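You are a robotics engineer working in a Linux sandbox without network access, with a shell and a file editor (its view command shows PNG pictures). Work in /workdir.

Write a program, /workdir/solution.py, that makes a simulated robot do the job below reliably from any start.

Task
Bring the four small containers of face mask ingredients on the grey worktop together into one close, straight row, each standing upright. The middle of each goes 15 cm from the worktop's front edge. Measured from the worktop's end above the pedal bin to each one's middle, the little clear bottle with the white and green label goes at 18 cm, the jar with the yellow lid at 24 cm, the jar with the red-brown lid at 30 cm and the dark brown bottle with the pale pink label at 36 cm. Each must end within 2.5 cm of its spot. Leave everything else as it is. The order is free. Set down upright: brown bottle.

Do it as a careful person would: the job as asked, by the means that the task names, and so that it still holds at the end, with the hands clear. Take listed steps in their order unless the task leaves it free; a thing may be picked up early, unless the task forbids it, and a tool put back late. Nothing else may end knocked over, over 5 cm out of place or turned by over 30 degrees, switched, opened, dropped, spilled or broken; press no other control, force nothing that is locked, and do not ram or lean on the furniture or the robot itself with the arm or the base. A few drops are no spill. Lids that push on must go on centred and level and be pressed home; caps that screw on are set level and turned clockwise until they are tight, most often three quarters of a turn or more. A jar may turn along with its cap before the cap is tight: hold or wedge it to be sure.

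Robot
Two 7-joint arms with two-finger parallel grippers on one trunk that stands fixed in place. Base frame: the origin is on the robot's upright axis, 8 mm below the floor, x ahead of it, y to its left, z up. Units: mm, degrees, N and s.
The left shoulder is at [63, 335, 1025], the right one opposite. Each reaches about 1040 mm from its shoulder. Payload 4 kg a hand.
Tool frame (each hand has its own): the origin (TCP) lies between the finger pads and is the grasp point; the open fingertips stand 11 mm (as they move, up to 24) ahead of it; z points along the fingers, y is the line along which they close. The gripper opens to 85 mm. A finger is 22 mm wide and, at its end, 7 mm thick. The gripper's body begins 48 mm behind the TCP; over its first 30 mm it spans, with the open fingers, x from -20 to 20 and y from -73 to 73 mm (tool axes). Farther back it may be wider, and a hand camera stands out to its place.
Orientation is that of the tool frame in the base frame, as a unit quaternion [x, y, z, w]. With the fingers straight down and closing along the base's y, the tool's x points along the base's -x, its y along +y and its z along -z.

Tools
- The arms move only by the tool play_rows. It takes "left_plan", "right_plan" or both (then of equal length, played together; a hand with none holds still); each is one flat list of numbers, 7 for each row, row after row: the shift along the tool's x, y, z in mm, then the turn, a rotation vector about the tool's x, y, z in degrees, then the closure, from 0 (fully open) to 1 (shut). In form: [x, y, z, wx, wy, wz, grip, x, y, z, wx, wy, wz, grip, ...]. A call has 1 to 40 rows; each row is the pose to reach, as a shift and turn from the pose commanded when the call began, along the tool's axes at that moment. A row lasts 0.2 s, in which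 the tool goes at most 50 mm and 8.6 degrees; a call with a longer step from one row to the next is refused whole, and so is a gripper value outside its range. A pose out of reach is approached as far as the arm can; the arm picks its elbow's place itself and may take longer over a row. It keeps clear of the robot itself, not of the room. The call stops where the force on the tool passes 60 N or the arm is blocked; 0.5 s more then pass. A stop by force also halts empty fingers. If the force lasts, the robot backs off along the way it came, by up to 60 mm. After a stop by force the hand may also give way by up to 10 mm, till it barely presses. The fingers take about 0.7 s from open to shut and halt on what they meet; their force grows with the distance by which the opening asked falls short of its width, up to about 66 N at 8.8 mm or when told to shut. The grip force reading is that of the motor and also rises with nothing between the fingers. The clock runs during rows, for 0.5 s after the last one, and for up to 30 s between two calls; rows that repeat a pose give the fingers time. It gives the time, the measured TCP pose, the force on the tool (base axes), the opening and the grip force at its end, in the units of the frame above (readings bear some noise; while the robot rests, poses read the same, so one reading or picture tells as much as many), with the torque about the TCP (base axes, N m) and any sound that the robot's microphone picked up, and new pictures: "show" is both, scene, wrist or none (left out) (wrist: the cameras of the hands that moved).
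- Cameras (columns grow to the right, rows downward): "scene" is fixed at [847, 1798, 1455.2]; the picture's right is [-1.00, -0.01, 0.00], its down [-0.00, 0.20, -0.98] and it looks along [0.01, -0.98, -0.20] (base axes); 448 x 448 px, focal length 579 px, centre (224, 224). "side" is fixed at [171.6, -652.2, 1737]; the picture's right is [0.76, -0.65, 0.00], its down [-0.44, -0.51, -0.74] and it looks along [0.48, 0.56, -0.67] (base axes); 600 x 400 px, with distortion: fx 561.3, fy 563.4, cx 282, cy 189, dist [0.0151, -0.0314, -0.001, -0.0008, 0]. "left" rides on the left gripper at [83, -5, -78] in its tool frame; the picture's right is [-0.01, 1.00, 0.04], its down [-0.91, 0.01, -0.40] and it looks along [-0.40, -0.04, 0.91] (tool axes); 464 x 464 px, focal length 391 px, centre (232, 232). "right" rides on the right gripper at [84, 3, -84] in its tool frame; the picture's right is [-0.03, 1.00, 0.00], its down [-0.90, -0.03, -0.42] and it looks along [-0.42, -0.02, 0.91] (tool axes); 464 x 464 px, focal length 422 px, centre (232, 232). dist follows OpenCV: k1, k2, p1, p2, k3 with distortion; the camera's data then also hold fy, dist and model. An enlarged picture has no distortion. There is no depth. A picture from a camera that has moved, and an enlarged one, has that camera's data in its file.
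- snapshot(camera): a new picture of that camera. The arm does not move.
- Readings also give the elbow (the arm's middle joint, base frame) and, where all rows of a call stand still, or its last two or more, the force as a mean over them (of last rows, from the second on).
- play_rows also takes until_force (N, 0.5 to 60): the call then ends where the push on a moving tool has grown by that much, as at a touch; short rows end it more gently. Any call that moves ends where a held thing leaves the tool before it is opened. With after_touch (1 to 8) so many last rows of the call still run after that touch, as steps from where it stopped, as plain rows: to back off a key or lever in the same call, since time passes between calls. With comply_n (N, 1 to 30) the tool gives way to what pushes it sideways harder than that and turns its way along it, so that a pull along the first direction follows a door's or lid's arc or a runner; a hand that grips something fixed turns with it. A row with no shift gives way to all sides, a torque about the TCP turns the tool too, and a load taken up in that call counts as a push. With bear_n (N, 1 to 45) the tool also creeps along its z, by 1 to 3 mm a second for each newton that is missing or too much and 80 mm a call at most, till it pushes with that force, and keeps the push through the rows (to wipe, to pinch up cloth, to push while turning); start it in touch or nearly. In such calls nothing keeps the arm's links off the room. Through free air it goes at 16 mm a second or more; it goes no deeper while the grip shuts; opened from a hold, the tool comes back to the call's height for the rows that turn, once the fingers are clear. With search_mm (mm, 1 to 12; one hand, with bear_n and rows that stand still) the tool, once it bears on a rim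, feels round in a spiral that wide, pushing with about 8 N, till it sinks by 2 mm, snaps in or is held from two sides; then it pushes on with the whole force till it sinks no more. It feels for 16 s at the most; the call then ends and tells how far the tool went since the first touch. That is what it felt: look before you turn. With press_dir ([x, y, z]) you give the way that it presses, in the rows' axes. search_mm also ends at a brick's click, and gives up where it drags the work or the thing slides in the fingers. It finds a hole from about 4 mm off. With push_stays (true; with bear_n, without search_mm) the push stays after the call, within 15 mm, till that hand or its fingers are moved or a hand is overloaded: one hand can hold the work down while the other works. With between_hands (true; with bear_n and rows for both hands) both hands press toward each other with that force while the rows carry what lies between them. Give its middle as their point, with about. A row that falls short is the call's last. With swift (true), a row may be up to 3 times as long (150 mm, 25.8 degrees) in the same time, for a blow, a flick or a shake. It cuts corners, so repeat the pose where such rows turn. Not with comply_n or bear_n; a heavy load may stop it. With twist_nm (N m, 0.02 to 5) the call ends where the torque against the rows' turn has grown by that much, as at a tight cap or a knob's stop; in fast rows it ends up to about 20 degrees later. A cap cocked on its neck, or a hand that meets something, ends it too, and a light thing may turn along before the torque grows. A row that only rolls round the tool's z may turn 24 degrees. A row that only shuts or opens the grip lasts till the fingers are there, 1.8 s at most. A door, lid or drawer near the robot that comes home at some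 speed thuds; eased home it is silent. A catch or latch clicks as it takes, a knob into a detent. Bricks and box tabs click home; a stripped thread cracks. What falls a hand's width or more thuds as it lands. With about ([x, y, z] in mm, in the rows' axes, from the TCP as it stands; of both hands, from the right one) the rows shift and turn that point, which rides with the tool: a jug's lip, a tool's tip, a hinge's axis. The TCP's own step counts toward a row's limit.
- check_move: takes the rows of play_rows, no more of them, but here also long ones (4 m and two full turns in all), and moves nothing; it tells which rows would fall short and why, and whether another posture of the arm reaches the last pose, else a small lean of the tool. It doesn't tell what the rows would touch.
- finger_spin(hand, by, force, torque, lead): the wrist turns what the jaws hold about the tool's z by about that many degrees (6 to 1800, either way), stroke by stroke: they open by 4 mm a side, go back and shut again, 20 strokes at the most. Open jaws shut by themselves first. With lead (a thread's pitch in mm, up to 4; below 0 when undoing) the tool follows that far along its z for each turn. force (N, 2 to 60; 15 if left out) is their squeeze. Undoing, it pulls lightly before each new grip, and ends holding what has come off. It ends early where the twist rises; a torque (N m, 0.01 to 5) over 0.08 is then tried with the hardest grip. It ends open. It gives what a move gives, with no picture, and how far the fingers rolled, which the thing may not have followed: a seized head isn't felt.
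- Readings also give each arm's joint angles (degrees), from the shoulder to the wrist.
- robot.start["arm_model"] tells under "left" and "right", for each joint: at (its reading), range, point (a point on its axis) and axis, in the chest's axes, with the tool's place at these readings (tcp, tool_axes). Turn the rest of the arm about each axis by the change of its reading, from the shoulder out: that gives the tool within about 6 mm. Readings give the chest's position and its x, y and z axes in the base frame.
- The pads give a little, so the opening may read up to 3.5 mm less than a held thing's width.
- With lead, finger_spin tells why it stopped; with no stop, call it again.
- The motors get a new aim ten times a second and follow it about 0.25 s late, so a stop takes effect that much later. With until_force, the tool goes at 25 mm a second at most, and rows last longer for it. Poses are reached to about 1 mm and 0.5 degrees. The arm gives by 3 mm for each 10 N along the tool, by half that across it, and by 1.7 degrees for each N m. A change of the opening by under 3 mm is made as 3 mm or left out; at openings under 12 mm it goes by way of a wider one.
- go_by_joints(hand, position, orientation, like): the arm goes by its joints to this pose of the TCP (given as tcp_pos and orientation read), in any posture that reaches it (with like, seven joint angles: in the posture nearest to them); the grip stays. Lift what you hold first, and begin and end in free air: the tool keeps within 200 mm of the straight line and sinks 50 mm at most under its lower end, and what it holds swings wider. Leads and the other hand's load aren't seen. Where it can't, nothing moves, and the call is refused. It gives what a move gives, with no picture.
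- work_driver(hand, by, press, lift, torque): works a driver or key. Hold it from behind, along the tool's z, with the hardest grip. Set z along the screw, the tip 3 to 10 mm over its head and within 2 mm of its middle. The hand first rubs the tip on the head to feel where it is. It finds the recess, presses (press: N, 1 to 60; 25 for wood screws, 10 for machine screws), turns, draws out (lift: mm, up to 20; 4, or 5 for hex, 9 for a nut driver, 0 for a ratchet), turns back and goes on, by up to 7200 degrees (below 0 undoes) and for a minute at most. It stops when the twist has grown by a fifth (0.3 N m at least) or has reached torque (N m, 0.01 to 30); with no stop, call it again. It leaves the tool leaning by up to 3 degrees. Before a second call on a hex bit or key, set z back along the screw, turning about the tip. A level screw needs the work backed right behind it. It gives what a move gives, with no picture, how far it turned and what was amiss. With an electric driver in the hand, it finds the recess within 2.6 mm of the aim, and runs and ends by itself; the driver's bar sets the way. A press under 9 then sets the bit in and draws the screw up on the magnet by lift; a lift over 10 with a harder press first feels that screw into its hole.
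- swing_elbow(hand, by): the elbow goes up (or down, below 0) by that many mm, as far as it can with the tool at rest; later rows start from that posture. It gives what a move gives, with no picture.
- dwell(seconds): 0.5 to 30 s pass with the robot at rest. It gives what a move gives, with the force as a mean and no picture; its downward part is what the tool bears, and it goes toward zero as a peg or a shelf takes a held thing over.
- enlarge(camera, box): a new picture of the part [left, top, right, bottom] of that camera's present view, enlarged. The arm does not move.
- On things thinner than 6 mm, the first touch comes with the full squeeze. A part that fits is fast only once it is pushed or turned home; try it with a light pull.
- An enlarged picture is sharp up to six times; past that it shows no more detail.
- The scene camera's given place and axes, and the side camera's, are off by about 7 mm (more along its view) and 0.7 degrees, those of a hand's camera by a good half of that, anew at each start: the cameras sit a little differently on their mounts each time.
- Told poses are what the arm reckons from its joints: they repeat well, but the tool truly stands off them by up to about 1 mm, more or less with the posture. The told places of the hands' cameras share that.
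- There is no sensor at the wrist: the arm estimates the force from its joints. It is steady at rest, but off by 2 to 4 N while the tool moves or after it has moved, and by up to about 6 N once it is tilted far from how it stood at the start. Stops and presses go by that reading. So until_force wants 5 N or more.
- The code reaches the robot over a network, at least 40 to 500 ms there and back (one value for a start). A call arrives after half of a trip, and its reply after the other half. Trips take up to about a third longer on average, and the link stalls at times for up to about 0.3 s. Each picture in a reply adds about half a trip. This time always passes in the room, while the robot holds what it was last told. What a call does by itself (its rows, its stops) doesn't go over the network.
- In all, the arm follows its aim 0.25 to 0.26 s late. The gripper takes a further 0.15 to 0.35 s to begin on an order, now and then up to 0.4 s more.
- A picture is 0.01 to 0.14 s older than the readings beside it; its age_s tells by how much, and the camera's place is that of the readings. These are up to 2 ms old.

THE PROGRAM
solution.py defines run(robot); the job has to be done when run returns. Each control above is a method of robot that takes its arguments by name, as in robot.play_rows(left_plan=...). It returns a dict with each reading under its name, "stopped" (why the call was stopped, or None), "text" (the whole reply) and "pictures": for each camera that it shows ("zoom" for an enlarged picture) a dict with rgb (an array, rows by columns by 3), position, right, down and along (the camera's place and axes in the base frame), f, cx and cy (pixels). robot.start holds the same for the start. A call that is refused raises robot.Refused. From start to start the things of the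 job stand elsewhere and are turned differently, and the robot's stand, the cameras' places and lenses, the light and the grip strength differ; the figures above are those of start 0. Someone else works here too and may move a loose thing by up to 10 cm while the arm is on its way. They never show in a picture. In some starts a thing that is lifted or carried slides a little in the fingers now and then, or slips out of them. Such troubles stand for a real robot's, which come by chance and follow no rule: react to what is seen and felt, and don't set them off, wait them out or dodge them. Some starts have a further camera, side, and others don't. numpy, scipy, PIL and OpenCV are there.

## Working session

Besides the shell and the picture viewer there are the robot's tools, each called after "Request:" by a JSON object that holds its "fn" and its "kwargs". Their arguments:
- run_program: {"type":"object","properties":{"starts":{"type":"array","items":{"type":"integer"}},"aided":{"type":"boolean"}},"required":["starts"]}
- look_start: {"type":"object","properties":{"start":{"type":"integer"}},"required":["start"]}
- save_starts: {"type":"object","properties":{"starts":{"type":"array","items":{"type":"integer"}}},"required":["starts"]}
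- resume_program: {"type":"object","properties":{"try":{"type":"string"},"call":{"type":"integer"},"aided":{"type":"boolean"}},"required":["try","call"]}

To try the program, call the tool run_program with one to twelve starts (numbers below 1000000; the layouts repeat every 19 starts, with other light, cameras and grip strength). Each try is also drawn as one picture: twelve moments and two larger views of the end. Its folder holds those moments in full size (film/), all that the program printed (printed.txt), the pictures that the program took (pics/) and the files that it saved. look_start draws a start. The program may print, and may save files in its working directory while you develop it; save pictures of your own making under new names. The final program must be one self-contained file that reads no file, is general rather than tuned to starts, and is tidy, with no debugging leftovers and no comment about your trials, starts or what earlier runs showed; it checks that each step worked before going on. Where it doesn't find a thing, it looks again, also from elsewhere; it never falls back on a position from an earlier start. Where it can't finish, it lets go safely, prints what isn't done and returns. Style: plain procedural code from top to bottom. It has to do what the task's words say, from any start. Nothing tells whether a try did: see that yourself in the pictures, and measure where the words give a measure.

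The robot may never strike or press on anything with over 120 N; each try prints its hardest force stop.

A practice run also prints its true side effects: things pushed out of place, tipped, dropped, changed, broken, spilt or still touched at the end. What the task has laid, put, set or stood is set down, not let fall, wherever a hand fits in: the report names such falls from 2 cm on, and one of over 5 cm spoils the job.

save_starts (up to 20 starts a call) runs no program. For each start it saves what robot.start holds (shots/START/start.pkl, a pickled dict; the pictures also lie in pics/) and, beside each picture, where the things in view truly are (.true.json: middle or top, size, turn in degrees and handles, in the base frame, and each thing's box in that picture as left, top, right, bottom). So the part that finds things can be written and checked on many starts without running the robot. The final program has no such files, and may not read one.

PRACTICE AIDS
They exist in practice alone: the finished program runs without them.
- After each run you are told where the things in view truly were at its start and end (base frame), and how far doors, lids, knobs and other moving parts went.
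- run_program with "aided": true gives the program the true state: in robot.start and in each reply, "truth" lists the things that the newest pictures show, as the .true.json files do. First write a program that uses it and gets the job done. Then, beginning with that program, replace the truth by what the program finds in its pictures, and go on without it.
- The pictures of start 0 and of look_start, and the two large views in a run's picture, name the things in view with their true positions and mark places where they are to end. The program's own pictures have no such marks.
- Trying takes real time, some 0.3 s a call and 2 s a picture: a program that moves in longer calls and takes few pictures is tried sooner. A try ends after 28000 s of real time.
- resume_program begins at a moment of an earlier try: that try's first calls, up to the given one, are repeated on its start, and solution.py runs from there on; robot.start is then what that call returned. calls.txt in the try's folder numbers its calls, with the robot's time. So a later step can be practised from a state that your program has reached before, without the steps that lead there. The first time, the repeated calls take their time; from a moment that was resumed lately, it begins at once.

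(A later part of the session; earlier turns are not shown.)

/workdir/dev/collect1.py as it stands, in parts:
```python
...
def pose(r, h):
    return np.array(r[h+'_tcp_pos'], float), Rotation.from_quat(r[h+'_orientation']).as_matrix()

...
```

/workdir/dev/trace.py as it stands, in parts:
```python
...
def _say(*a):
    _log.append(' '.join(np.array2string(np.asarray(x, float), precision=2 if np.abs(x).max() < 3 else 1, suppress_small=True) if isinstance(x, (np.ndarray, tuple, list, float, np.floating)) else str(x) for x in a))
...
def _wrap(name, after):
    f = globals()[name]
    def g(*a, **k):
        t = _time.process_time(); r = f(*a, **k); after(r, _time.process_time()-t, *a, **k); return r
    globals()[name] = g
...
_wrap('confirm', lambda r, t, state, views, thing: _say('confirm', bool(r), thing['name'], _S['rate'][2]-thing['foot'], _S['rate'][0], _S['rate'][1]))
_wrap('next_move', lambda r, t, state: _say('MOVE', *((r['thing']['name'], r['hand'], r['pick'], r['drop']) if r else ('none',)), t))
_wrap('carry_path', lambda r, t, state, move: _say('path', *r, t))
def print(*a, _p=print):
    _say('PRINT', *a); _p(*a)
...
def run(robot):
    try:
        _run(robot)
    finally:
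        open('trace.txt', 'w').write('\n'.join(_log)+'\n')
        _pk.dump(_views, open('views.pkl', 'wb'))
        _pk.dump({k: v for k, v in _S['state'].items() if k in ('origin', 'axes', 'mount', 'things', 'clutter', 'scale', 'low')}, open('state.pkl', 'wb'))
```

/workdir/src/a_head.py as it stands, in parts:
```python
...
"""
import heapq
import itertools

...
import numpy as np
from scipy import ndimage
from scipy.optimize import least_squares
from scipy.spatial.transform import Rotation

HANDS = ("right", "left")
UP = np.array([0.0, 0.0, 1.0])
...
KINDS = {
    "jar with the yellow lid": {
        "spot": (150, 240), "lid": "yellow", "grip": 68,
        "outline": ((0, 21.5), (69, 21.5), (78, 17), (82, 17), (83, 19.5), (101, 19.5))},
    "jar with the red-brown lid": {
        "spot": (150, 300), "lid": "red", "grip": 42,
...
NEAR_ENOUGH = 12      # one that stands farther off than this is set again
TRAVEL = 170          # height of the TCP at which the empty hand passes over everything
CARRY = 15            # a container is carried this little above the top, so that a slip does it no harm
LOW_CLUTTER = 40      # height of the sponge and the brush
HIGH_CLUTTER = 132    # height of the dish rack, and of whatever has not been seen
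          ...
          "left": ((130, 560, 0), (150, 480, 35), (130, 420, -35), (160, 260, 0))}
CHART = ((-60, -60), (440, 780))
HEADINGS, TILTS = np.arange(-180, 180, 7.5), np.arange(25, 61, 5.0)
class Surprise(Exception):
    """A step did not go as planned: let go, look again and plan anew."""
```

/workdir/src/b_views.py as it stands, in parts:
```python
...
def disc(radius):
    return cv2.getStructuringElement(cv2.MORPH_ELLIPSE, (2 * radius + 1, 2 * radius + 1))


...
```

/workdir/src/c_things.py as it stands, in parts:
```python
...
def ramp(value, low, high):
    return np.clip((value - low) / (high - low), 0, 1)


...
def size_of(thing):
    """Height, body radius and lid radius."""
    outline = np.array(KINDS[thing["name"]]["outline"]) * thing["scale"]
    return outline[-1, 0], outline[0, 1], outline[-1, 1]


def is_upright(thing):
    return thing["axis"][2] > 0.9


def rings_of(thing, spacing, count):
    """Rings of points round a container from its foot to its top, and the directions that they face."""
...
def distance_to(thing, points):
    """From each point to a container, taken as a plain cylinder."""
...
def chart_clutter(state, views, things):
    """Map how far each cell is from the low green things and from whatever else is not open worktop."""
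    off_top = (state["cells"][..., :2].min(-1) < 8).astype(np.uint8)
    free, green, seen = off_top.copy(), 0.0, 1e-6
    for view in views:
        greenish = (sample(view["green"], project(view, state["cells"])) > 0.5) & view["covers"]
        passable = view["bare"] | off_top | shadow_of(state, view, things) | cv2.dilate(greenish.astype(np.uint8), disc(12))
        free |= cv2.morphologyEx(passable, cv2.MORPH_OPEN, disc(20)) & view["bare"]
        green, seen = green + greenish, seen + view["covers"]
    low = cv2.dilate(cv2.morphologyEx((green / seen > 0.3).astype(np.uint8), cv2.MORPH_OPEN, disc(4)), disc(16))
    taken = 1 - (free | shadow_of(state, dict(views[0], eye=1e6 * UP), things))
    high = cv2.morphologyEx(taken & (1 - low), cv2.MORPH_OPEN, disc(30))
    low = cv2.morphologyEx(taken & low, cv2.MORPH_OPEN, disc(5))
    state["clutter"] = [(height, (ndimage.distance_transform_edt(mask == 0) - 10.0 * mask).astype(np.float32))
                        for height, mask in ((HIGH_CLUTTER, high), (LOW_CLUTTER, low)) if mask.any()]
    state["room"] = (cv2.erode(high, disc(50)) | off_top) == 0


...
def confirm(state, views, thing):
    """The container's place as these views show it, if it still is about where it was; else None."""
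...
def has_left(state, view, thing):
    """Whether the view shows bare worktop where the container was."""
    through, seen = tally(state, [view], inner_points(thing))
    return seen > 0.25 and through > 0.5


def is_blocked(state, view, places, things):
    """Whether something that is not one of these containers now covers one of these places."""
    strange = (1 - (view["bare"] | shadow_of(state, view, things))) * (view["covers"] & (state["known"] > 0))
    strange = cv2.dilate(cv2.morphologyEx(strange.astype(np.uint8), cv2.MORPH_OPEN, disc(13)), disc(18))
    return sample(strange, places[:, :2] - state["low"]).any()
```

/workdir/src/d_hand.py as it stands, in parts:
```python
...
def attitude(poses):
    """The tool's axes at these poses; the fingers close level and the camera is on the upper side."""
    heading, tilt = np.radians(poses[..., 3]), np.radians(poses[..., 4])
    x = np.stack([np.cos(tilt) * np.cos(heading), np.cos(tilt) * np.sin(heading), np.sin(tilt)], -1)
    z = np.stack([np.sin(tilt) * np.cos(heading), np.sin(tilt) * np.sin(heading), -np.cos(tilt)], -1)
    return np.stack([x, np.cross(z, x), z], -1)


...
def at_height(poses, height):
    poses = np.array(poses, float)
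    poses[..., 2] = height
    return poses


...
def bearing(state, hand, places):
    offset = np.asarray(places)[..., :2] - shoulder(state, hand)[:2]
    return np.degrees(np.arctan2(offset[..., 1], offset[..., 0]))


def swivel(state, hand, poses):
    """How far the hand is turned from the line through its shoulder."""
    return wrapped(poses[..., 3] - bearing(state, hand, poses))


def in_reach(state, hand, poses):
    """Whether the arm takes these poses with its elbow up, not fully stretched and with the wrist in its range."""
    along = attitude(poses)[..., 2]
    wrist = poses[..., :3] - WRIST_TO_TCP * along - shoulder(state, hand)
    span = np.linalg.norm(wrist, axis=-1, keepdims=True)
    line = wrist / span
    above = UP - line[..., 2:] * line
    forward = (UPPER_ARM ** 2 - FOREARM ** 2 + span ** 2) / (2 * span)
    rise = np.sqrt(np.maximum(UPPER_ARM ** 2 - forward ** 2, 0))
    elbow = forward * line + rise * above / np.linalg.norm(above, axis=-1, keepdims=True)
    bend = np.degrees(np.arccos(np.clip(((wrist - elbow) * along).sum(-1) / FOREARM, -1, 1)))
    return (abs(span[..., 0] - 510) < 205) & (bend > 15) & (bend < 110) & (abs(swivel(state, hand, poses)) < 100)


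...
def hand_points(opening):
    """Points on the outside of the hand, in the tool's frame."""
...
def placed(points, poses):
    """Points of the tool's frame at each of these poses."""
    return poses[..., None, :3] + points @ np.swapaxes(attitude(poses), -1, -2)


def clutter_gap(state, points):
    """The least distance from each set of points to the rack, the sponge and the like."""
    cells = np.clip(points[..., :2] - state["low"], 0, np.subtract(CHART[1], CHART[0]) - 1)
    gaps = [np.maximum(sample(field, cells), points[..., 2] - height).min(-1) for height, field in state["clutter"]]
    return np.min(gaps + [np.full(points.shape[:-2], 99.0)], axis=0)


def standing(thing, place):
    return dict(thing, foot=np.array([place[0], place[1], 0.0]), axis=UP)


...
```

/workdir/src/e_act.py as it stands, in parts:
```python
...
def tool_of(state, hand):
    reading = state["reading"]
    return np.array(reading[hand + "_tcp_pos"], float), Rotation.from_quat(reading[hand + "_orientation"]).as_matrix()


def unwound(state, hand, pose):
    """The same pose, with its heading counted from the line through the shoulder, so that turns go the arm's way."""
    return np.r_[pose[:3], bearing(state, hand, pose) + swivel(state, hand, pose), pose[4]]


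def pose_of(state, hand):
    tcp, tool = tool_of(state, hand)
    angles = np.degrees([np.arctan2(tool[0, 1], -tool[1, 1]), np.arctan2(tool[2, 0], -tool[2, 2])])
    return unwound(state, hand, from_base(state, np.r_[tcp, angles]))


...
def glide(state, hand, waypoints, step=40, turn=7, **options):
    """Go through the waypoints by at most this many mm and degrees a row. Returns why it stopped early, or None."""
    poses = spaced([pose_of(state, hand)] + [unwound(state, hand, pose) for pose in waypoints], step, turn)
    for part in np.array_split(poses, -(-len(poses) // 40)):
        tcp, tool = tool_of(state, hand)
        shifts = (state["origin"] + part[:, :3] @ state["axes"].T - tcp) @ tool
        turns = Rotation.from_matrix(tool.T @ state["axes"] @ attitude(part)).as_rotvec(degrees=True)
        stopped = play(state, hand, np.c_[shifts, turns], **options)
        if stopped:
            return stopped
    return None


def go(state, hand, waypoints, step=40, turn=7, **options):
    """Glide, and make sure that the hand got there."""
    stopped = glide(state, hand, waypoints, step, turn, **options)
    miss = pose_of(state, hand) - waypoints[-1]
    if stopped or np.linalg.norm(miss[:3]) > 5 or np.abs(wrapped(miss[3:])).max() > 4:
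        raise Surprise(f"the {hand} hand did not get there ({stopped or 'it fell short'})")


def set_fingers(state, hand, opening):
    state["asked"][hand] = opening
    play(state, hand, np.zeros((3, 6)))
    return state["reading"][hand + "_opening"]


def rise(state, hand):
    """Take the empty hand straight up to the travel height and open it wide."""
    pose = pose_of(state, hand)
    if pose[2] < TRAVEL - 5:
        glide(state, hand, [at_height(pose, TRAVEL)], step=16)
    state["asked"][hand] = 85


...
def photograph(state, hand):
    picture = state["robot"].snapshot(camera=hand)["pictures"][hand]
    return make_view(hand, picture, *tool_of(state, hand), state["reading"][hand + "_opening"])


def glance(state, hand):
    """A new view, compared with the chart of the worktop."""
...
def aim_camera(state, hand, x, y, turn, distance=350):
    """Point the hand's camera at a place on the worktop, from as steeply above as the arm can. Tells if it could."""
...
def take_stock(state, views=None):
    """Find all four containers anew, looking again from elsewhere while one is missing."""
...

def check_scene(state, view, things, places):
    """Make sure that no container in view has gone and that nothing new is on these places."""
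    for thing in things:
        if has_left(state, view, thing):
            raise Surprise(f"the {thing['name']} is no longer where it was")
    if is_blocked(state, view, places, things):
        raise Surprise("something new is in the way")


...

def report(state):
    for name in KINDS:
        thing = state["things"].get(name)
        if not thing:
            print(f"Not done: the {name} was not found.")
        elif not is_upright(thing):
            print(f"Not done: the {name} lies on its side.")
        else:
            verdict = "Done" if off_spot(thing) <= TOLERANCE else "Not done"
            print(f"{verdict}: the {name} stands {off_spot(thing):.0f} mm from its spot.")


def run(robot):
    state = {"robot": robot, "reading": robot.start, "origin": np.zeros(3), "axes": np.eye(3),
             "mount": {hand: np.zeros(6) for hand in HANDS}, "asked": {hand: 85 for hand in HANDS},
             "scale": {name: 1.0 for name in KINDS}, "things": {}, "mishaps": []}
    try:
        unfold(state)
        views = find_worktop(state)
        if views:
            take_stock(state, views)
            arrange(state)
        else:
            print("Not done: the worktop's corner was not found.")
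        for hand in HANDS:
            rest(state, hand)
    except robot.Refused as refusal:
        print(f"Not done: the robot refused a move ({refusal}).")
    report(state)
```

View /workdir/dev/o.png

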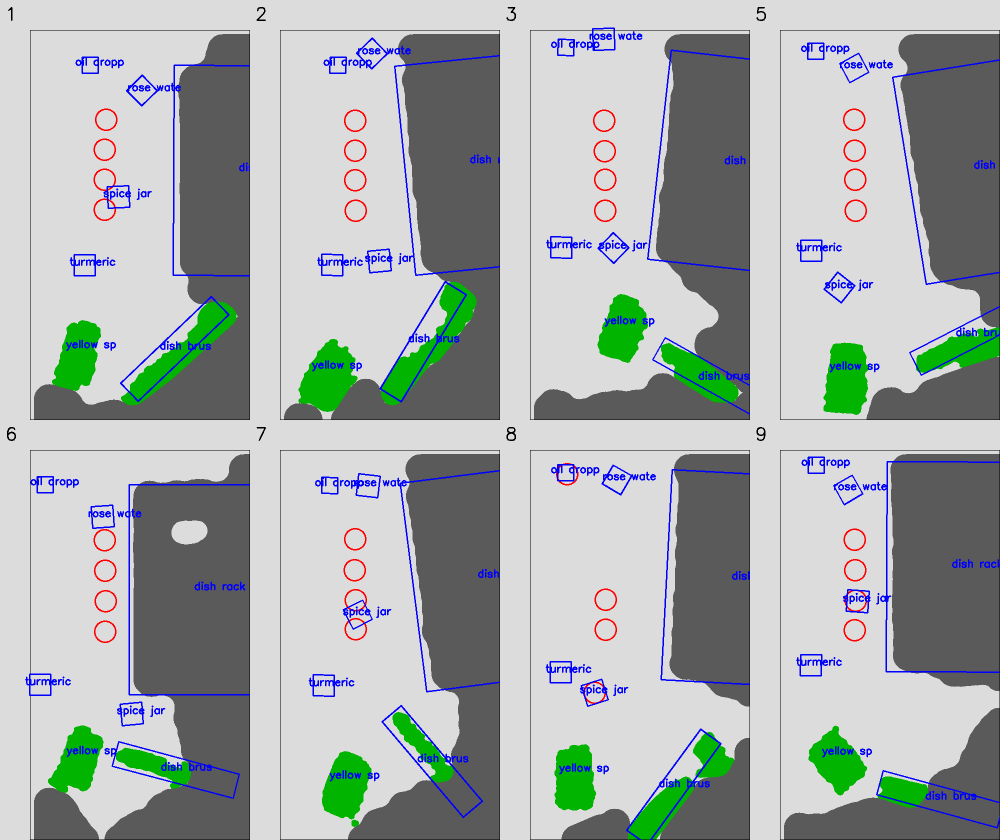

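```bash
cd /workdir && cp -r src dev/src_v1 && python3 - <<'E'
p='src/a_head.py'; s=open(p).read()
s=s.replace("from scipy import ndimage\nfrom scipy.optimize import least_squares\n","from scipy import ndimage, sparse\nfrom scipy.optimize import least_squares\nfrom scipy.sparse.csgraph import dijkstra\n")
s=s.replace("CARRY = 15            # a container is carried this little above the top, so that a slip does it no harm",
            "CARRY = 30            # a carried container clears the top by this much, enough even if it slides in the fingers")
s=s.replace("CHART = ((-60","PARKING = ((55, 130), (55, 210), (55, 290), (55, 370), (55, 450), (150, 90), (150, 450))\nCHART = ((-60")
open(p,'w').write(s)

p='src/c_things.py'; s=open(p).read()
s=s.replace("high = cv2.morphologyEx(taken & (1 - low), cv2.MORPH_OPEN, disc(30))\n","high = cv2.morphologyEx(taken & (1 - low), cv2.MORPH_OPEN, disc(30))\n    overhang = cv2.dilate(high, disc(10))\n")
s=s.replace("((HIGH_CLUTTER, high), (LOW_CLUTTER, low))","((HIGH_CLUTTER, overhang), (LOW_CLUTTER, low))")
open(p,'w').write(s)

p='src/d_hand.py'; s=open(p).read()
s=s[:s.index('def standing(')]
s=s.replace('''def in_reach(''','''def unwound(state, hand, pose):
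    """The same pose, with its heading counted from the line through the shoulder, so that turns go the arm's way."""
    return np.r_[pose[:3], bearing(state, hand, pose) + swivel(state, hand, pose), pose[4]]


def in_reach(''')
s+='''def least_gap(state, points, others):
    return np.min([clutter_gap(state, points)] + [distance_to(other, points).min(-1) for other in others], axis=0)


def tightness(gap):
    """The cost of passing this close to something."""
    return np.where(gap < -3, np.inf, 3 * (np.maximum(22 - gap, 0) / 22) ** 3)


def spaced(waypoints, step, turn):
    """Poses along the waypoints, at most this many mm and degrees apart, closer at both ends for a soft start and stop."""
    waypoints = np.array(waypoints, float)
    legs = np.diff(waypoints, axis=0)
    lengths = np.maximum(np.linalg.norm(legs[:, :3], axis=1) / step, np.linalg.norm(legs[:, 3:], axis=1) / turn)
    marks = np.r_[0, np.cumsum(lengths + 1e-6)]
    count = int(np.ceil(marks[-1])) + 2
    pace = np.minimum(np.minimum(np.arange(count), np.arange(count)[::-1]) + 1, 3)
    return np.column_stack([np.interp(np.cumsum(pace) / pace.sum() * marks[-1], marks, column) for column in waypoints.T])


def standing(thing, place):
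    return dict(thing, foot=np.array([place[0], place[1], 0.0]), axis=UP)


def off_spot(thing):
    return np.linalg.norm(thing["foot"][:2] - KINDS[thing["name"]]["spot"]) if is_upright(thing) else np.inf


def grip_height(thing):
    kind = KINDS[thing["name"]]
    return size_of(thing)[0] - kind["outline"][-1][0] + kind["grip"] - (0 if is_upright(thing) else 6)


def grip_point(thing):
    point = thing["foot"] + grip_height(thing) * thing["axis"]
    return at_height(point, max(point[2], LOWEST_GRIP))


def open_for(thing, spare):
    return 2 * size_of(thing)[1] + spare


def cheapest_way(first, last, toll):
    """Waypoints between two poses of one height and tilt, where toll(poses) is the cost for each mm or degree."""
    turns = np.arange(min(first[3], last[3]) - 75, max(first[3], last[3]) + 76, 15)
    lines = (np.arange(30, 340, 12), np.arange(30, 660, 15), (), turns, ())
    grid = np.stack(np.meshgrid(*(np.union1d(line, ends) for line, *ends in zip(lines, first, last))), -1)
    poses = grid.reshape(-1, 5)
    tolls = np.concatenate([toll(part) for part in np.array_split(poses, 60)])
    index = np.arange(len(poses)).reshape(grid.shape[:-1])
    a, b = (np.concatenate([np.delete(index, end, axis).ravel() for axis in range(5)]) for end in (0, -1))
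    links = np.linalg.norm(poses[a] - poses[b], axis=1) * (tolls[a] + tolls[b]) / 2 + 1e-6
    start, goal = (np.linalg.norm(poses - pose, axis=1).argmin() for pose in (first, last))
    to_go, onward = dijkstra(sparse.csr_matrix((links, (a, b)), shape=(len(poses),) * 2), False, goal, True)
    trail = [start]
    while trail[-1] != goal:
        trail.append(onward[trail[-1]])
    corners = [start]
    while corners[-1] != goal:
        for ahead in trail[:trail.index(corners[-1]):-1]:
            leg = poses[[corners[-1], ahead]]
            if np.linalg.norm(leg[1] - leg[0]) * toll(np.linspace(*leg, 40)).mean() <= to_go[corners[-1]] - to_go[ahead]:
                break
        corners.append(ahead)
    return list(poses[corners])


def carry_path(state, move, lift):
    """Waypoints at this lift from over the pick to over the drop, round the other things; None if there is no way."""
    hand, thing, others = move["hand"], move["thing"], move["others"]
    pick, drop = unwound(state, hand, move["pick"]), unwound(state, hand, move["drop"])
    first, last = at_height(pick, pick[2] + lift), at_height(drop, drop[2] + lift)
    load = (rings_of(thing, 25.0, 12)[0].reshape(-1, 3) - pick[:3]) @ attitude(pick)
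    points = np.concatenate([hand_points(open_for(thing, 0)), load])
    points = points[placed(points, first)[:, 2].argsort()]
    lifted = placed(points, first)
    underside = points[np.unique(lifted[lifted[:, 2] < HIGH_CLUTTER + 22, :2] // 10, axis=0, return_index=True)[1]]

    def toll(poses):
        tight = tightness(least_gap(state, placed(underside, poses), others))
        brink = ramp(-poses[:, :2].min(1), -60, -20)
        return 1 + 3 * brink + 8 * np.minimum(tight, 100) + 1000 * ~in_reach(state, hand, poses)

    route = [first, np.r_[last[:2], first[2], last[3], first[4]]]
    if toll(np.linspace(*route, 40)).mean() > 1.15:
        route = cheapest_way(*route, toll)
    route += [at_height(route[-1], last[2]), last]
    poses = np.vstack([first, spaced(route, 8, 4)])
    gaps = least_gap(state, placed(points, poses), others)
    return route if in_reach(state, hand, poses).all() and gaps.min() > min(8, gaps[0], gaps[-1]) - 3 else None


def grip_costs(state, thing, spare, others, memo):
    """The poses round a standing container, by tilt and heading, and how awkward each is for either hand."""
    key = (thing["name"], *thing["foot"], spare)
    if key not in memo:
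        poses = np.array([[(*grip_point(thing), heading, tilt) for heading in HEADINGS] for tilt in TILTS])
        strain = np.array([np.where(in_reach(state, hand, poses) & in_reach(state, hand, at_height(poses, TRAVEL)),
                                    0.2 * (swivel(state, hand, poses) / 90) ** 2 + 0.1 * ((poses[..., 4] - 35) / 25) ** 2, np.inf)
                           for hand in HANDS])
        usable = np.isfinite(strain).any(0)
        points = placed(hand_points(open_for(thing, spare)), poses[usable]).astype(np.float32)
        memo[key] = (poses, strain, usable, points, {"clutter": clutter_gap(state, points)})
    poses, strain, usable, points, gaps = memo[key]
    gap = gaps["clutter"]
    for other in others:
        where = (other["name"], *other["foot"])
        if where not in gaps:
            gaps[where] = distance_to(other, points).min(-1)
        gap = np.minimum(gap, gaps[where])
    costs = strain.copy()
    costs[:, usable] += tightness(gap)
    return poses, costs


def distrust(state, thing, hand, tilt):
    """The extra cost of a hand and tilt with which moving this container has gone wrong before."""
    return sum(0.1 + 0.2 * (abs(tilt - move["pick"][4]) < 7) for move in state["mishaps"]
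               if (move["thing"]["name"], move["hand"]) == (thing["name"], hand))


def best_move(state, thing, goal, others, memo, barred):
    """The easiest way to take a standing container to the goal, with its cost."""
    radius = size_of(thing)[1]
    line = np.linspace(thing["foot"], goal["foot"], 20) + radius * UP
    if any(distance_to(other, line[-1]) < radius + 4 for other in others):
        return np.inf, None
    picks, pick_costs = grip_costs(state, thing, PICK_SPARE, others, memo)
    drops, drop_costs = grip_costs(state, goal, DROP_SPARE, others, memo)
    costs = pick_costs.min(-1) + drop_costs.min(-1)
    keys = [(hand, *np.concatenate([each["foot"] for each in (thing, goal, *others)])) for hand in HANDS]
    for row, hand, key in zip(costs, HANDS, keys):
        row += distrust(state, thing, hand, TILTS) + 6 * (key in barred)
    best = np.unravel_index(costs.argmin(), costs.shape)
    detours = sum(distance_to(other, line[3:-3]).min() < radius + 10 for other in others)
    move = {"hand": HANDS[best[0]], "thing": thing, "goal": goal, "others": others, "key": keys[best[0]],
            "pick": picks[best[1], pick_costs[best].argmin()], "drop": drops[best[1], drop_costs[best].argmin()]}
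    return 1 + costs[best] + 0.25 * detours + np.linalg.norm(line[-1] - line[0]) / 2000, move


def best_order(state, memo, barred):
    """The easiest moves that bring most containers to their spots; one that is in the way may be parked first."""
    things = list(state["things"].values())
    parking = [place for place in PARKING if clutter_gap(state, np.array([[*place, 0.0]])) > 40]
    options = [[standing(thing, KINDS[thing["name"]]["spot"]), thing] + [standing(thing, place) for place in parking]
               for thing in things]
    closed, order, best = set(), itertools.count(), (np.inf, [])
    queue = [(0.0, next(order), 0.0, (1,) * len(things), [])]
    while queue and len(closed) < 1500 and best[0]:
        _, _, spent, choice, moves = heapq.heappop(queue)
        if choice in closed:
            continue
        closed.add(choice)
        now = [places[index] for places, index in zip(options, choice)]
        best = min(best, (sum(off_spot(thing) > NEAR_ENOUGH for thing in now), moves), key=lambda option: option[0])
        for which, thing in enumerate(now):
            others = now[:which] + now[which + 1:]
            for index, goal in enumerate(options[which]):
                if is_upright(thing) and (index == 0 and choice[which] != 0 or index > 1 and choice[which] == 1):
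                    cost, move = best_move(state, thing, goal, others, memo, barred)
                    if np.isfinite(cost):
                        left = sum(off_spot(other) > NEAR_ENOUGH for other in others + [goal])
                        after = choice[:which] + (index,) + choice[which + 1:]
                        heapq.heappush(queue, (spent + cost + 1.2 * left, next(order), spent + cost, after, moves + [move]))
    return best[1]


def righting_moves(state, thing):
    """Moves that stand a lying container up, or that lay it across the arm's line so that the next one can; easiest first."""
    others = [other for other in state["things"].values() if other is not thing]
    toward_lid = np.degrees(np.arctan2(thing["axis"][1], thing["axis"][0]))
    points, options = hand_points(open_for(thing, PICK_SPARE)), []
    for hand, (turn, tilt, swing), x, y, side in itertools.product(
            HANDS, ((180, 45, 90), (180, 55, 90), (180, 25, 0), (0, 25, 0), (0, 45, 0)), (75, 120), range(90, 480, 40), (-90, 90)):
        pick = np.r_[grip_point(thing), toward_lid + turn, tilt]
        drop = np.r_[x, y, grip_height(thing) if swing else pick[2], bearing(state, hand, (x, y)) + side, tilt - swing]
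        poses = np.array([pick, drop, np.r_[drop[:4], tilt]])
        if in_reach(state, hand, np.vstack([poses, at_height(poses[:2], TRAVEL)])).all():
            cost = tightness(least_gap(state, placed(points, poses), others) - (0, 10, 10)).sum() + distrust(state, thing, hand, tilt)
            cost += np.linalg.norm(drop[:2] - pick[:2]) / 1000 + (0 if swing else 2)
            options.append((cost, {"hand": hand, "thing": thing, "goal": None, "others": others, "pick": pick, "drop": drop}))
    return [move for cost, move in sorted(options, key=lambda option: option[0])[:8] if np.isfinite(cost)]


def next_move(state):
    """What to move next, with its route: round the other things, and over them only if it must be. None if nothing."""
    for thing in state["things"].values():
        for move in [] if is_upright(thing) else righting_moves(state, thing):
            route = carry_path(state, move, CARRY)
            if route:
                return dict(move, route=route)
    memo, routes, barred = {}, {}, set()
    for _ in range(10):
        moves = best_order(state, memo, barred)
        routes.update({move["key"]: carry_path(state, move, CARRY) for move in moves if move["key"] not in routes})
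        blocked = {key for key, route in routes.items() if not route}
        if blocked == barred:
            break
        barred = blocked
    if not moves:
        return None
    route = routes[moves[0]["key"]] or carry_path(state, moves[0], 80) or carry_path(state, moves[0], HIGH_CLUTTER + 10)
    return dict(moves[0], route=route)
'''
open(p,'w').write(s)

p='src/a_head.py'; s=open(p).read()
s=s.replace("LOW_CLUTTER = 40 ","LOWEST_GRIP = 28      # height of the TCP at which the fingertips just clear the top\nPICK_SPARE = 22       # how much wider than a container the fingers open to take it\nDROP_SPARE = 14       # and to let it go\nLOW_CLUTTER = 40 ")
open(p,'w').write(s)

p='src/e_act.py'; s=open(p).read()
s=s.replace(s[s.index('def unwound'):s.index('def pose_of')],'')
s=s.replace("np.array_split(poses, -(-len(poses) // 40)):","np.array_split(poses, int(np.ceil(max(len(poses) / 40, np.ptp(poses[:, 3]) / 140)))):")
s=s.replace(s[s.index('def check_scene'):s.index('def report')],'''def check_scene(state, view, move):
    """Make sure that no container in view has gone and that nothing new is on the move's route.

    An alarm on the route that repeated surveys have not borne out is put down to glare.
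    """
    things = state["things"].values()
    for thing in things:
        if has_left(state, view, thing):
            raise Surprise(f"the {thing['name']} is no longer where it was")
    if state["alarms"] < 2 and is_blocked(state, view, spaced(move["route"], 10, 90), things):
        state["alarms"] += 1
        raise Surprise("something new is in the way")


def sight(state, views, thing):
    seen = confirm(state, views, thing)
    if not seen:
        raise Surprise(f"the {thing['name']} is not where it should be")
    state["things"][thing["name"]] = seen
    return seen


def check_row(state):
    """Measure the finished row from two sides."""
    hand = max(HANDS, key=lambda hand: tool_of(state, hand)[0][0])
    views = [glance(state, hand) for x, y, turn in ((120, 310, 15), (120, 230, -15)) if aim_camera(state, hand, x, y, turn, 380)]
    for name in KINDS:
        if name not in state["things"] or off_spot(sight(state, views, state["things"][name])) > NEAR_ENOUGH:
            raise Surprise(f"the {name} does not stand on its spot")


# ---------------------------------------------------------------- the job

def pick_up(state, move):
    """Grip the container, after making sure from above and again between the fingers that it is there."""
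    hand, name = move["hand"], move["thing"]["name"]
    if aim_camera(state, hand, *spaced(move["route"], 10, 90)[:, :2].mean(0), 0, 400):
        check_scene(state, glance(state, hand), move)
    go(state, hand, [at_height(move["pick"], TRAVEL)])
    view = glance(state, hand)
    thing = sight(state, [view], move["thing"])
    check_scene(state, view, move)
    move["pick"][:2] = move["route"][0][:2] = grip_point(thing)[:2]
    set_fingers(state, hand, open_for(thing, PICK_SPARE))
    go(state, hand, [move["pick"]], step=5, until_force=10)
    if not confirm(state, [glance(state, hand)], thing):
        raise Surprise(f"the {name} is not between the fingers")
    set_fingers(state, hand, open_for(thing, -8))
    check_hold(state, move)


def is_gripping(state, hand):
    return state["reading"][hand + "_grasp_force"] > 8


def check_hold(state, move):
    opening = state["reading"][move["hand"] + "_opening"]
    if not (is_gripping(state, move["hand"]) and -5.5 < opening - open_for(move["thing"], 0) < 4):
        raise Surprise(f"the fingers, {opening:.0f} mm apart, don't hold the {move['thing']['name']}")


def carry(state, move):
    for waypoints, step in ((move["route"][:1], 5), (move["route"][1:], 10)):
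        go(state, move["hand"], waypoints, step=step, turn=5)
        check_hold(state, move)
    photograph(state, move["hand"])


def set_down(state, move, level):
    """Lower what the hand still holds till it bears on the worktop, let go and lift the hand clear."""
    hand = move["hand"]
    if is_gripping(state, hand):
        glide(state, hand, [at_height(pose_of(state, hand), level - 5)], step=2.5, until_force=8)
    if state["asked"][hand] < open_for(move["thing"], DROP_SPARE):
        set_fingers(state, hand, open_for(move["thing"], DROP_SPARE))
    rise(state, hand)


def transfer(state, move):
    if not move["route"]:
        raise Surprise(f"there is no clear way for the {move['thing']['name']}")
    try:
        pick_up(state, move)
        carry(state, move)
    finally:
        set_down(state, move, min(move["pick"][2], move["drop"][2]))
    state["alarms"] = 0
    if move["goal"]:
        sight(state, [glance(state, move["hand"])], move["goal"])
    else:
        take_stock(state)


def arrange(state):
    """Move containers till the row is seen to be right, or nothing more can be done."""
    idle = 0
    for _ in range(24):
        move = next_move(state)
        try:
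            if not move:
                check_row(state)
                return
            transfer(state, move)
        except (Surprise, state["robot"].Refused) as trouble:
            print(f"Looking again: {trouble}.")
            take_stock(state)
            state["mishaps"] += [move] if move else []
            idle = 0 if move else idle + 1
            if idle == 3:
                return


''')
s=s.replace('"mishaps": []}','"mishaps": [], "alarms": 0}')
open(p,'w').write(s)

p='dev/trace.py'; s=open(p).read()
s=s.replace("_wrap('carry_path', lambda r, t, state, move: _say('path', *r, t))","_wrap('carry_path', lambda r, t, state, move, lift: _say('path', move['thing']['name'], move['hand'], *(r[:-2] if r else ['BLOCKED']), t))")
s=s.replace("_wrap('next_move', lambda r, t, state: _say(","_plans = []\n_wrap('next_move', lambda r, t, state: _plans.append(_pk.dumps({k: v for k, v in state.items() if k in ('origin', 'axes', 'things', 'clutter', 'scale', 'low', 'mishaps')})) or _say(")
s=s.replace("        _pk.dump(_views,","        _pk.dump(_plans, open('plans.pkl', 'wb'))\n        _pk.dump(_views,")
open(p,'w').write(s)
E
cat > dev/plan_test.py <<'E'
exec(open('/workdir/dev/off.py').read())
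import types
TN=dict(zip(KINDS,('spice jar','turmeric jar','rose water bottle','oil dropper bottle')))
start=pickle.load(open('/workdir/shots/0/start.pkl','rb'))
def get(d,grow=10):
    st=pickle.load(open(d+'/state.pkl','rb')); seen={}
    for v in pickle.load(open(d+'/views.pkl','rb')):
        for t in v['truth'] or []:
            if 'centre' in t: seen.setdefault(t['name'],t)
    st['things']={n:dict(name=n,scale=1.0,axis=UP,foot=((np.array(seen[TN[n]]['centre'])-st['origin'])@st['axes'])*(1,1,0)) for n in KINDS}
    st['clutter']=[(HIGH_CLUTTER,f-grow) if h>100 else (h,f) for h,f in st['clutter']]
    st.update(robot=types.SimpleNamespace(start=start),reading=start,mishaps=[])
    return st
def mingap(st,m):
    pick=m['pick']; load=(rings_of(m['thing'],25.0,12)[0].reshape(-1,3)-pick[:3])@attitude(pick)
    pts=np.concatenate([hand_points(open_for(m['thing'],0)),load])
    return np.array([least_gap(st,placed(hand_points(open_for(m['thing'],22)),m['pick']),m['others']),least_gap(st,placed(pts,spaced(m['route'],5,3)),m['others']).min(),least_gap(st,placed(hand_points(open_for(m['thing'],14)),m['drop']),m['others'])])
def simulate(st,verbose=True):
    out=[]
    for i in range(9):
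        t=time.time(); m=next_move(st)
        if not m: break
        if not m['route']: out.append('NO ROUTE'); st['mishaps'].append(m); continue
        g=mingap(st,m); lift=m['route'][0][2]-m['pick'][2]
        out.append('   %s %s tilt %d lift %d gaps %s %s %.1fs'%(TN[m['thing']['name']][:4],m['hand'][0],m['pick'][4],lift,g.round(),' '.join(str(r[[0,1,3]].round().astype(int).tolist()) for r in m['route'][:-2]),time.time()-t)+(' !!' if lift>31 or g.min()<4 else ''))
        st['things'][m['thing']['name']]=m['goal']
    if any(off_spot(t)>12 for t in st['things'].values()): out.append('UNFINISHED !!')
    return out
if __name__=='__main__':
    for d in sys.argv[1:]: print(d); print('\n'.join(simulate(get(d))))
E
python3 dev/plan_test.py runs/007_start{1,3,6,8,9} runs/006_start4
```

```text
runs/007_start1
   spic l tilt 35 lift 30 gaps [60. 78. 90.] [177, 334, -30] [150, 240, -37] 2.2s
   turm l tilt 35 lift 30 gaps [31. 15. 18.] [109, 470, -23] [150, 300, -75] 2.1s
   rose l tilt 45 lift 30 gaps [21. 12. 22.] [224, 121, -22] [66, 150, -68] [78, 360, -82] [138, 360, -82] [150, 360, -82] 1.9s
   oil  r tilt 35 lift 30 gaps [92. 17. 20.] [121, 71, 8] [150, 180, 82] 1.4s
runs/007_start3
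   spic l tilt 35 lift 30 gaps [30. 37. 89.] [167, 436, 30] [55, 210, 15] 9.2s
   rose l tilt 30 lift 30 gaps [24. 35. 27.] [147, 18, 0] [150, 360, 23] 2.6s
   oil  r tilt 35 lift 30 gaps [99. 29. 27.] [72, 35, 90] [150, 180, 90] 2.0s
   turm l tilt 35 lift 30 gaps [40.  8. 14.] [63, 435, 30] [114, 285, 15] [150, 285, 15] [162, 285, 68] [150, 300, 68] 1.7s
   spic r tilt 30 lift 30 gaps [23. 19. 19.] [55, 210, 75] [150, 240, 90] 1.2s
runs/007_start6
   rose r tilt 35 lift 30 gaps [26. 21. 22.] [145, 134, 8] [150, 360, 8] 14.0s
   oil  r tilt 35 lift 30 gaps [99. 22. 21.] [30, 70, 23] [150, 180, 8] 14.8s
   spic l tilt 30 lift 30 gaps [19.  8.  4.] [204, 528, -52] [126, 480, -45] [66, 330, -45] [138, 240, -45] [150, 240, -45] 14.4s
   rose l tilt 35 lift 30 gaps [22. 18. 21.] [150, 360, -7] [150, 450, -15] 9.9s
   turm l tilt 30 lift 30 gaps [51.  2.  2.] [21, 470, -23] [138, 300, -45] [150, 300, -45] 6.0s !!
   rose l tilt 30 lift 30 gaps [23.  5.  2.] [150, 450, -15] [138, 360, -45] [150, 360, -45] 2.6s !!
runs/007_start8
   turm l tilt 35 lift 30 gaps [46. 33. 84.] [61, 445, 30] [150, 300, 15] 2.5s
   rose r tilt 35 lift 30 gaps [25. 13. 18.] [174, 60, 53] [210, 300, 38] [186, 360, 83] [150, 360, 90] 2.5s
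   spic l tilt 55 lift 30 gaps [37. 15. 17.] [129, 486, 15] [186, 495, 15] [186, 495, 45] [66, 465, 45] [78, 240, 75] [138, 240, 75] [150, 240, 75] 1.7s
   oil  r tilt 35 lift 30 gaps [99. 17. 20.] [71, 45, 53] [150, 180, 82] 1.1s
runs/007_start9
   spic l tilt 35 lift 30 gaps [29. 30. 29.] [156, 302, 15] [55, 130, 8] 12.2s
   rose r tilt 30 lift 30 gaps [13. 13. 21.] [136, 80, 68] [150, 120, 45] [150, 240, 45] [150, 360, 45] 7.6s
   turm r tilt 35 lift 30 gaps [20.  9. 10.] [62, 430, 60] [62, 420, 60] [62, 405, 60] [78, 300, 60] [150, 300, 60] 5.0s
   spic r tilt 35 lift 30 gaps [27.  9. 10.] [55, 130, 60] [150, 240, 60] 1.8s
   oil  r tilt 35 lift 30 gaps [74.  9.  9.] [73, 31, 82] [73, 180, 75] [150, 180, 60] 1.5s
runs/006_start4
   oil  l tilt 35 lift 30 gaps [55. 50. 70.] [126, 70, -38] [150, 180, -30] 2.1s
   spic l tilt 35 lift 30 gaps [44. 19. 20.] [221, 386, -7] [150, 240, -68] 1.9s
   turm l tilt 35 lift 30 gaps [96. 15. 18.] [117, 470, -8] [150, 300, -75] 1.7s
   rose l tilt 50 lift 30 gaps [22. 13. 22.] [240, 111, -7] [102, 111, -52] [66, 210, -52] [78, 360, -82] [138, 360, -82] [150, 360, -82] 1.6s
```

```bash
cd /workdir && cat > dev/t.py <<'E'
__name__='x'
exec(open('/workdir/dev/plan_test.py').read())
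st=get('runs/007_start6'); memo={}
t=time.time(); M=best_order(st,memo,set()); print(time.time()-t)
for m in M: print(m['thing']['name'],m['hand'],m['pick'],m['drop'],best_move(st,m['thing'],m['goal'],m['others'],memo,set())[0],carry_path(st,m,30) is not None)
T=dict(st['things']); N=list(KINDS)
for i in (1,3,0,2):
    n=N[i]; g=standing(T[n],KINDS[n]['spot']); c,m=best_move(st,T[n],g,[t for k,t in T.items() if k!=n],memo,set()); T[n]=g
    m['route']=carry_path(st,m,30)
    print(n,c,m['hand'],m['pick'],m['drop'],m['route'] and mingap(st,m))
E
python3 dev/t.py; grep MOVE runs/007_start6/trace.txt
```

```text
14.334994316101074
brown bottle right [145.1 133.7  65.    7.5  35. ] [150.  360.   65.    7.5  35. ] 1.126337797399512 True
clear bottle right [30.1 69.8 43.  22.5 35. ] [150.  180.   43.    7.5  35. ] 1.088403745399058 True
jar with the yellow lid left [203.6 527.7  68.  -52.5  30. ] [150. 240.  68. -45.  30.] 3.093261812692914 True
jar with the red-brown lid 1.1150418325569762 right [ 20.5 469.7  42.   45.   35. ] [150.  300.   42.    7.5  35. ] [91.4 21.9 21.8]
clear bottle inf right [30.1 69.8 43.   7.5 25. ] [ 150.  180.   43. -180.   25.] None
jar with the yellow lid 4.367433534724851 left [203.6 527.7  68.  -52.5  30. ] [150.  240.   68.  -37.5  30. ] [18.9  6.   0.2]
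brown bottle 7.0415601841099065 right [145.1 133.7  65.   45.   25. ] [150.  360.   65.   37.5  25. ] [ 3.   2.2 -0.5]
MOVE jar with the yellow lid left [202.5 527.5  67.5 -37.5  35. ] [150.  240.   67.5 -30.   35. ] 11.7
MOVE jar with the red-brown lid left [ 20. 469.  43. -30.  50.] [150. 300.  43. -60.  50.] 8.5
MOVE brown bottle left [144.  134.   67.   -7.5  55. ] [150. 360.  67. -60.  55.] 3.8
MOVE clear bottle right [30.  70.5 44.  30.  55. ] [150. 180.  44.  60.  55.] 0.98
MOVE none 0.
```

```bash
cd /workdir && python3 - <<'E'
p='src/d_hand.py'; s=open(p).read()
s=s.replace(s[s.index('def grip_costs'):s.index('def distrust')],'''def grip_costs(state, thing, is_there, neighbours):
    """The cost and heading of the best grip on a standing container: by each neighbour's place, then by hand and tilt."""
    poses = np.array([[(*grip_point(thing), heading, tilt) for heading in HEADINGS] for tilt in TILTS])
    strain = np.array([np.where(in_reach(state, hand, poses) & in_reach(state, hand, at_height(poses, TRAVEL)) & is_upright(thing),
                                0.2 * (swivel(state, hand, poses) / 90) ** 2 + 0.1 * ((poses[..., 4] - 35) / 25) ** 2, np.inf)
                       for hand in HANDS])
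    usable = np.isfinite(strain).any(0)
    usable[0, 0] = True
    points = placed(hand_points(open_for(thing, PICK_SPARE if is_there else DROP_SPARE)), poses[usable])
    tight = tightness(clutter_gap(state, points))
    radius = size_of(thing)[1]
    for places in neighbours:
        gaps = np.full((len(places), len(points)), 99.0)
        for gap, other in zip(gaps, places):
            apart = distance_to(other, thing["foot"] + radius * UP) - radius
            if apart < 200:
                gap[:] = distance_to(other, points).min(-1) if is_there or apart > 6 else -99
        tight = np.maximum(tight[..., None, :], tightness(gaps))
    costs = np.tile(strain, (*tight.shape[:-1], 1, 1, 1))
    costs[..., usable] += tight[..., None, :]
    return costs.min(-1), HEADINGS[costs.argmin(-1)]


''')
s=s.replace(s[s.index('def best_move'):s.index('def righting_moves')],'''def list_moves(state, places, layouts):
    """All moves between the layouts that these places allow, as columns; the last three are by hand and tilt."""
    columns = []
    for which, own in enumerate(places):
        neighbours = places[:which] + places[which + 1:]
        costs, headings = zip(*(grip_costs(state, thing, thing is own[0], neighbours) for thing in own))
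        doubts = np.array([np.zeros(len(TILTS)) + distrust(state, own[0], hand, TILTS) for hand in HANDS])
        for start, end in itertools.product(range(len(own)), range(1, len(own))):
            line = np.linspace(own[start]["foot"], own[end]["foot"], 20) + 20 * UP
            effort = 1 + np.linalg.norm(line[-1] - line[0]) / 2000
            for others in neighbours:
                effort = np.add.outer(effort, [0.25 * (distance_to(other, line[3:-3]).min() < 30) for other in others])
            cost = effort[..., None, None] + costs[start] + costs[end] + doubts
            before, after = (np.take(layouts, index, which).ravel() for index in (start, end))
            columns.append((before, after, np.full(len(before), which),
                            *(part.reshape(-1, *doubts.shape) for part in (cost, headings[start], headings[end]))))
    return [np.concatenate(column) for column in zip(*columns)]


def ordering_move(state):
    """The first move of the easiest order that brings most containers to their spots; some may be parked on the way."""
    parking = [place for place in PARKING if clutter_gap(state, np.array([[*place, 0.0]])) > 35]
    places = [[thing] + [standing(thing, place) for place in (KINDS[name]["spot"], *parking)]
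              for name, thing in state["things"].items()]
    scenes = list(itertools.product(*places))
    left = np.array([sum(off_spot(thing) > NEAR_ENOUGH for thing in scene) for scene in scenes])
    if not left[0]:
        return None
    before, after, mover, costs, picks, drops = list_moves(state, places, np.arange(len(scenes)).reshape([*map(len, places)]))
    moves = {}
    for _ in range(12):
        graph = sparse.csr_matrix((costs.min((1, 2)), (before, after)), shape=(len(scenes),) * 2)
        spent, previous = dijkstra(graph, True, 0, True)
        layout, move, settled = (spent + 100 * left).argmin(), None, True
        while layout:
            edge = np.flatnonzero((before == previous[layout]) & (after == layout))[0]
            hand, tilt = np.unravel_index(costs[edge].argmin(), costs[edge].shape)
            layout = before[edge]
            if (edge, hand) not in moves:
                thing, goal = scenes[layout][mover[edge]], scenes[after[edge]][mover[edge]]
                move = {"hand": HANDS[hand], "thing": thing, "goal": goal,
                        "others": [other for other in scenes[layout] if other is not thing],
                        "pick": np.r_[grip_point(thing), picks[edge, hand, tilt], TILTS[tilt]],
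                        "drop": np.r_[grip_point(goal), drops[edge, hand, tilt], TILTS[tilt]]}
                moves[edge, hand] = dict(move, route=carry_path(state, move, CARRY))
                if not moves[edge, hand]["route"]:
                    costs[edge, hand] += 6
                    settled = False
            move = moves[edge, hand]
        if settled:
            break
    return move


''')
s=s[:s.index('    memo, routes, barred = {}, {}, set()')]+'''    move = ordering_move(state)
    if move and not move["route"]:
        move["route"] = carry_path(state, move, 80) or carry_path(state, move, HIGH_CLUTTER + 10)
    return move
'''
open(p,'w').write(s)
p='src/a_head.py'; s=open(p).read(); s=s.replace("import heapq\n",""); open(p,'w').write(s)
E
python3 dev/plan_test.py runs/007_start{1,3,6,8,9} runs/006_start4
```

```text
runs/007_start1
   spic l tilt 35 lift 30 gaps [60. 78. 90.] [177, 334, -30] [150, 240, -37] 5.2s
   turm l tilt 35 lift 30 gaps [31. 15. 18.] [109, 470, -23] [150, 300, -75] 4.7s
   rose l tilt 45 lift 30 gaps [21. 12. 22.] [224, 121, -22] [66, 150, -68] [78, 360, -82] [138, 360, -82] [150, 360, -82] 4.9s
   oil  r tilt 35 lift 30 gaps [92. 17. 20.] [121, 71, 8] [150, 180, 82] 4.6s
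runs/007_start3
   spic l tilt 35 lift 30 gaps [30. 37. 89.] [167, 436, 30] [55, 210, 15] 4.3s
   turm l tilt 35 lift 30 gaps [99. 28. 23.] [63, 435, 30] [150, 300, 15] 4.3s
   rose r tilt 35 lift 30 gaps [19. 10. 18.] [147, 18, 120] [147, 225, 45] [78, 300, 45] [90, 360, 90] [150, 360, 90] 4.5s
   spic r tilt 35 lift 30 gaps [69. 18. 24.] [55, 210, 75] [150, 240, 82] 4.1s
   oil  r tilt 30 lift 30 gaps [99. 18. 21.] [72, 35, 75] [150, 180, 83] 4.2s
runs/007_start6
   rose r tilt 35 lift 30 gaps [26. 21. 22.] [145, 134, 8] [150, 360, 8] 4.7s
   oil  r tilt 35 lift 30 gaps [99. 22. 21.] [30, 70, 23] [150, 180, 8] 5.1s
   turm r tilt 30 lift 30 gaps [80.  2.  2.] [21, 470, 45] [66, 420, 45] [78, 300, 45] [150, 300, 45] 4.8s !!
   spic l tilt 30 lift 30 gaps [19.  6.  0.] [204, 528, -52] [126, 480, -52] [66, 345, -52] [90, 240, -52] [150, 240, -38] 4.5s !!
runs/007_start8
   turm l tilt 35 lift 30 gaps [46. 33. 84.] [61, 445, 30] [150, 300, 15] 4.3s
   rose r tilt 35 lift 30 gaps [25. 13. 18.] [174, 60, 53] [210, 300, 38] [186, 360, 83] [150, 360, 90] 4.4s
   spic l tilt 55 lift 30 gaps [37. 15. 17.] [129, 486, 15] [186, 495, 15] [186, 495, 45] [66, 465, 45] [78, 240, 75] [138, 240, 75] [150, 240, 75] 4.1s
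   oil  r tilt 35 lift 30 gaps [99. 17. 20.] [71, 45, 53] [150, 180, 82] 3.6s
runs/007_start9
   spic l tilt 35 lift 30 gaps [29. 30. 29.] [156, 302, 15] [55, 130, 8] 4.8s
   rose r tilt 30 lift 30 gaps [13. 13. 21.] [136, 80, 68] [150, 120, 45] [150, 240, 45] [150, 360, 45] 4.4s
   turm r tilt 35 lift 30 gaps [20.  9. 10.] [62, 430, 60] [62, 420, 60] [62, 405, 60] [78, 300, 60] [150, 300, 60] 4.0s
   spic r tilt 35 lift 30 gaps [27.  9. 10.] [55, 130, 60] [150, 240, 60] 4.0s
   oil  r tilt 35 lift 30 gaps [74.  9.  9.] [73, 31, 82] [73, 180, 75] [150, 180, 60] 4.0s
runs/006_start4
   oil  l tilt 35 lift 30 gaps [55. 50. 70.] [126, 70, -38] [150, 180, -30] 3.9s
   spic l tilt 35 lift 30 gaps [44. 19. 20.] [221, 386, -7] [150, 240, -68] 4.3s
   turm l tilt 35 lift 30 gaps [96. 15. 18.] [117, 470, -8] [150, 300, -75] 4.3s
   rose l tilt 50 lift 30 gaps [22. 13. 22.] [240, 111, -7] [102, 111, -52] [66, 210, -52] [78, 360, -82] [138, 360, -82] [150, 360, -82] 4.4s
```

```bash
cd /workdir && ls runs/007_start6/film | head -20; python3 - <<'E'
import pickle,cv2,numpy as np
V=pickle.load(open('runs/007_start6/views.pkl','rb'))
ims=[V[i]['pic']['rgb'][...,::-1] for i in (5,8,12,len(V)-1)]
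cv2.imwrite('dev/o.png',np.vstack([np.hstack(ims[:2]),np.hstack(ims[2:])]))
E
```

```text
00_0s.png
01_17s.png
02_35s.png
03_49s.png
04_60s.png
05_103s.png
06_122s.png
07_149s.png
08_168s.png
09_196s.png
10_232s.png
11_245s.png
```

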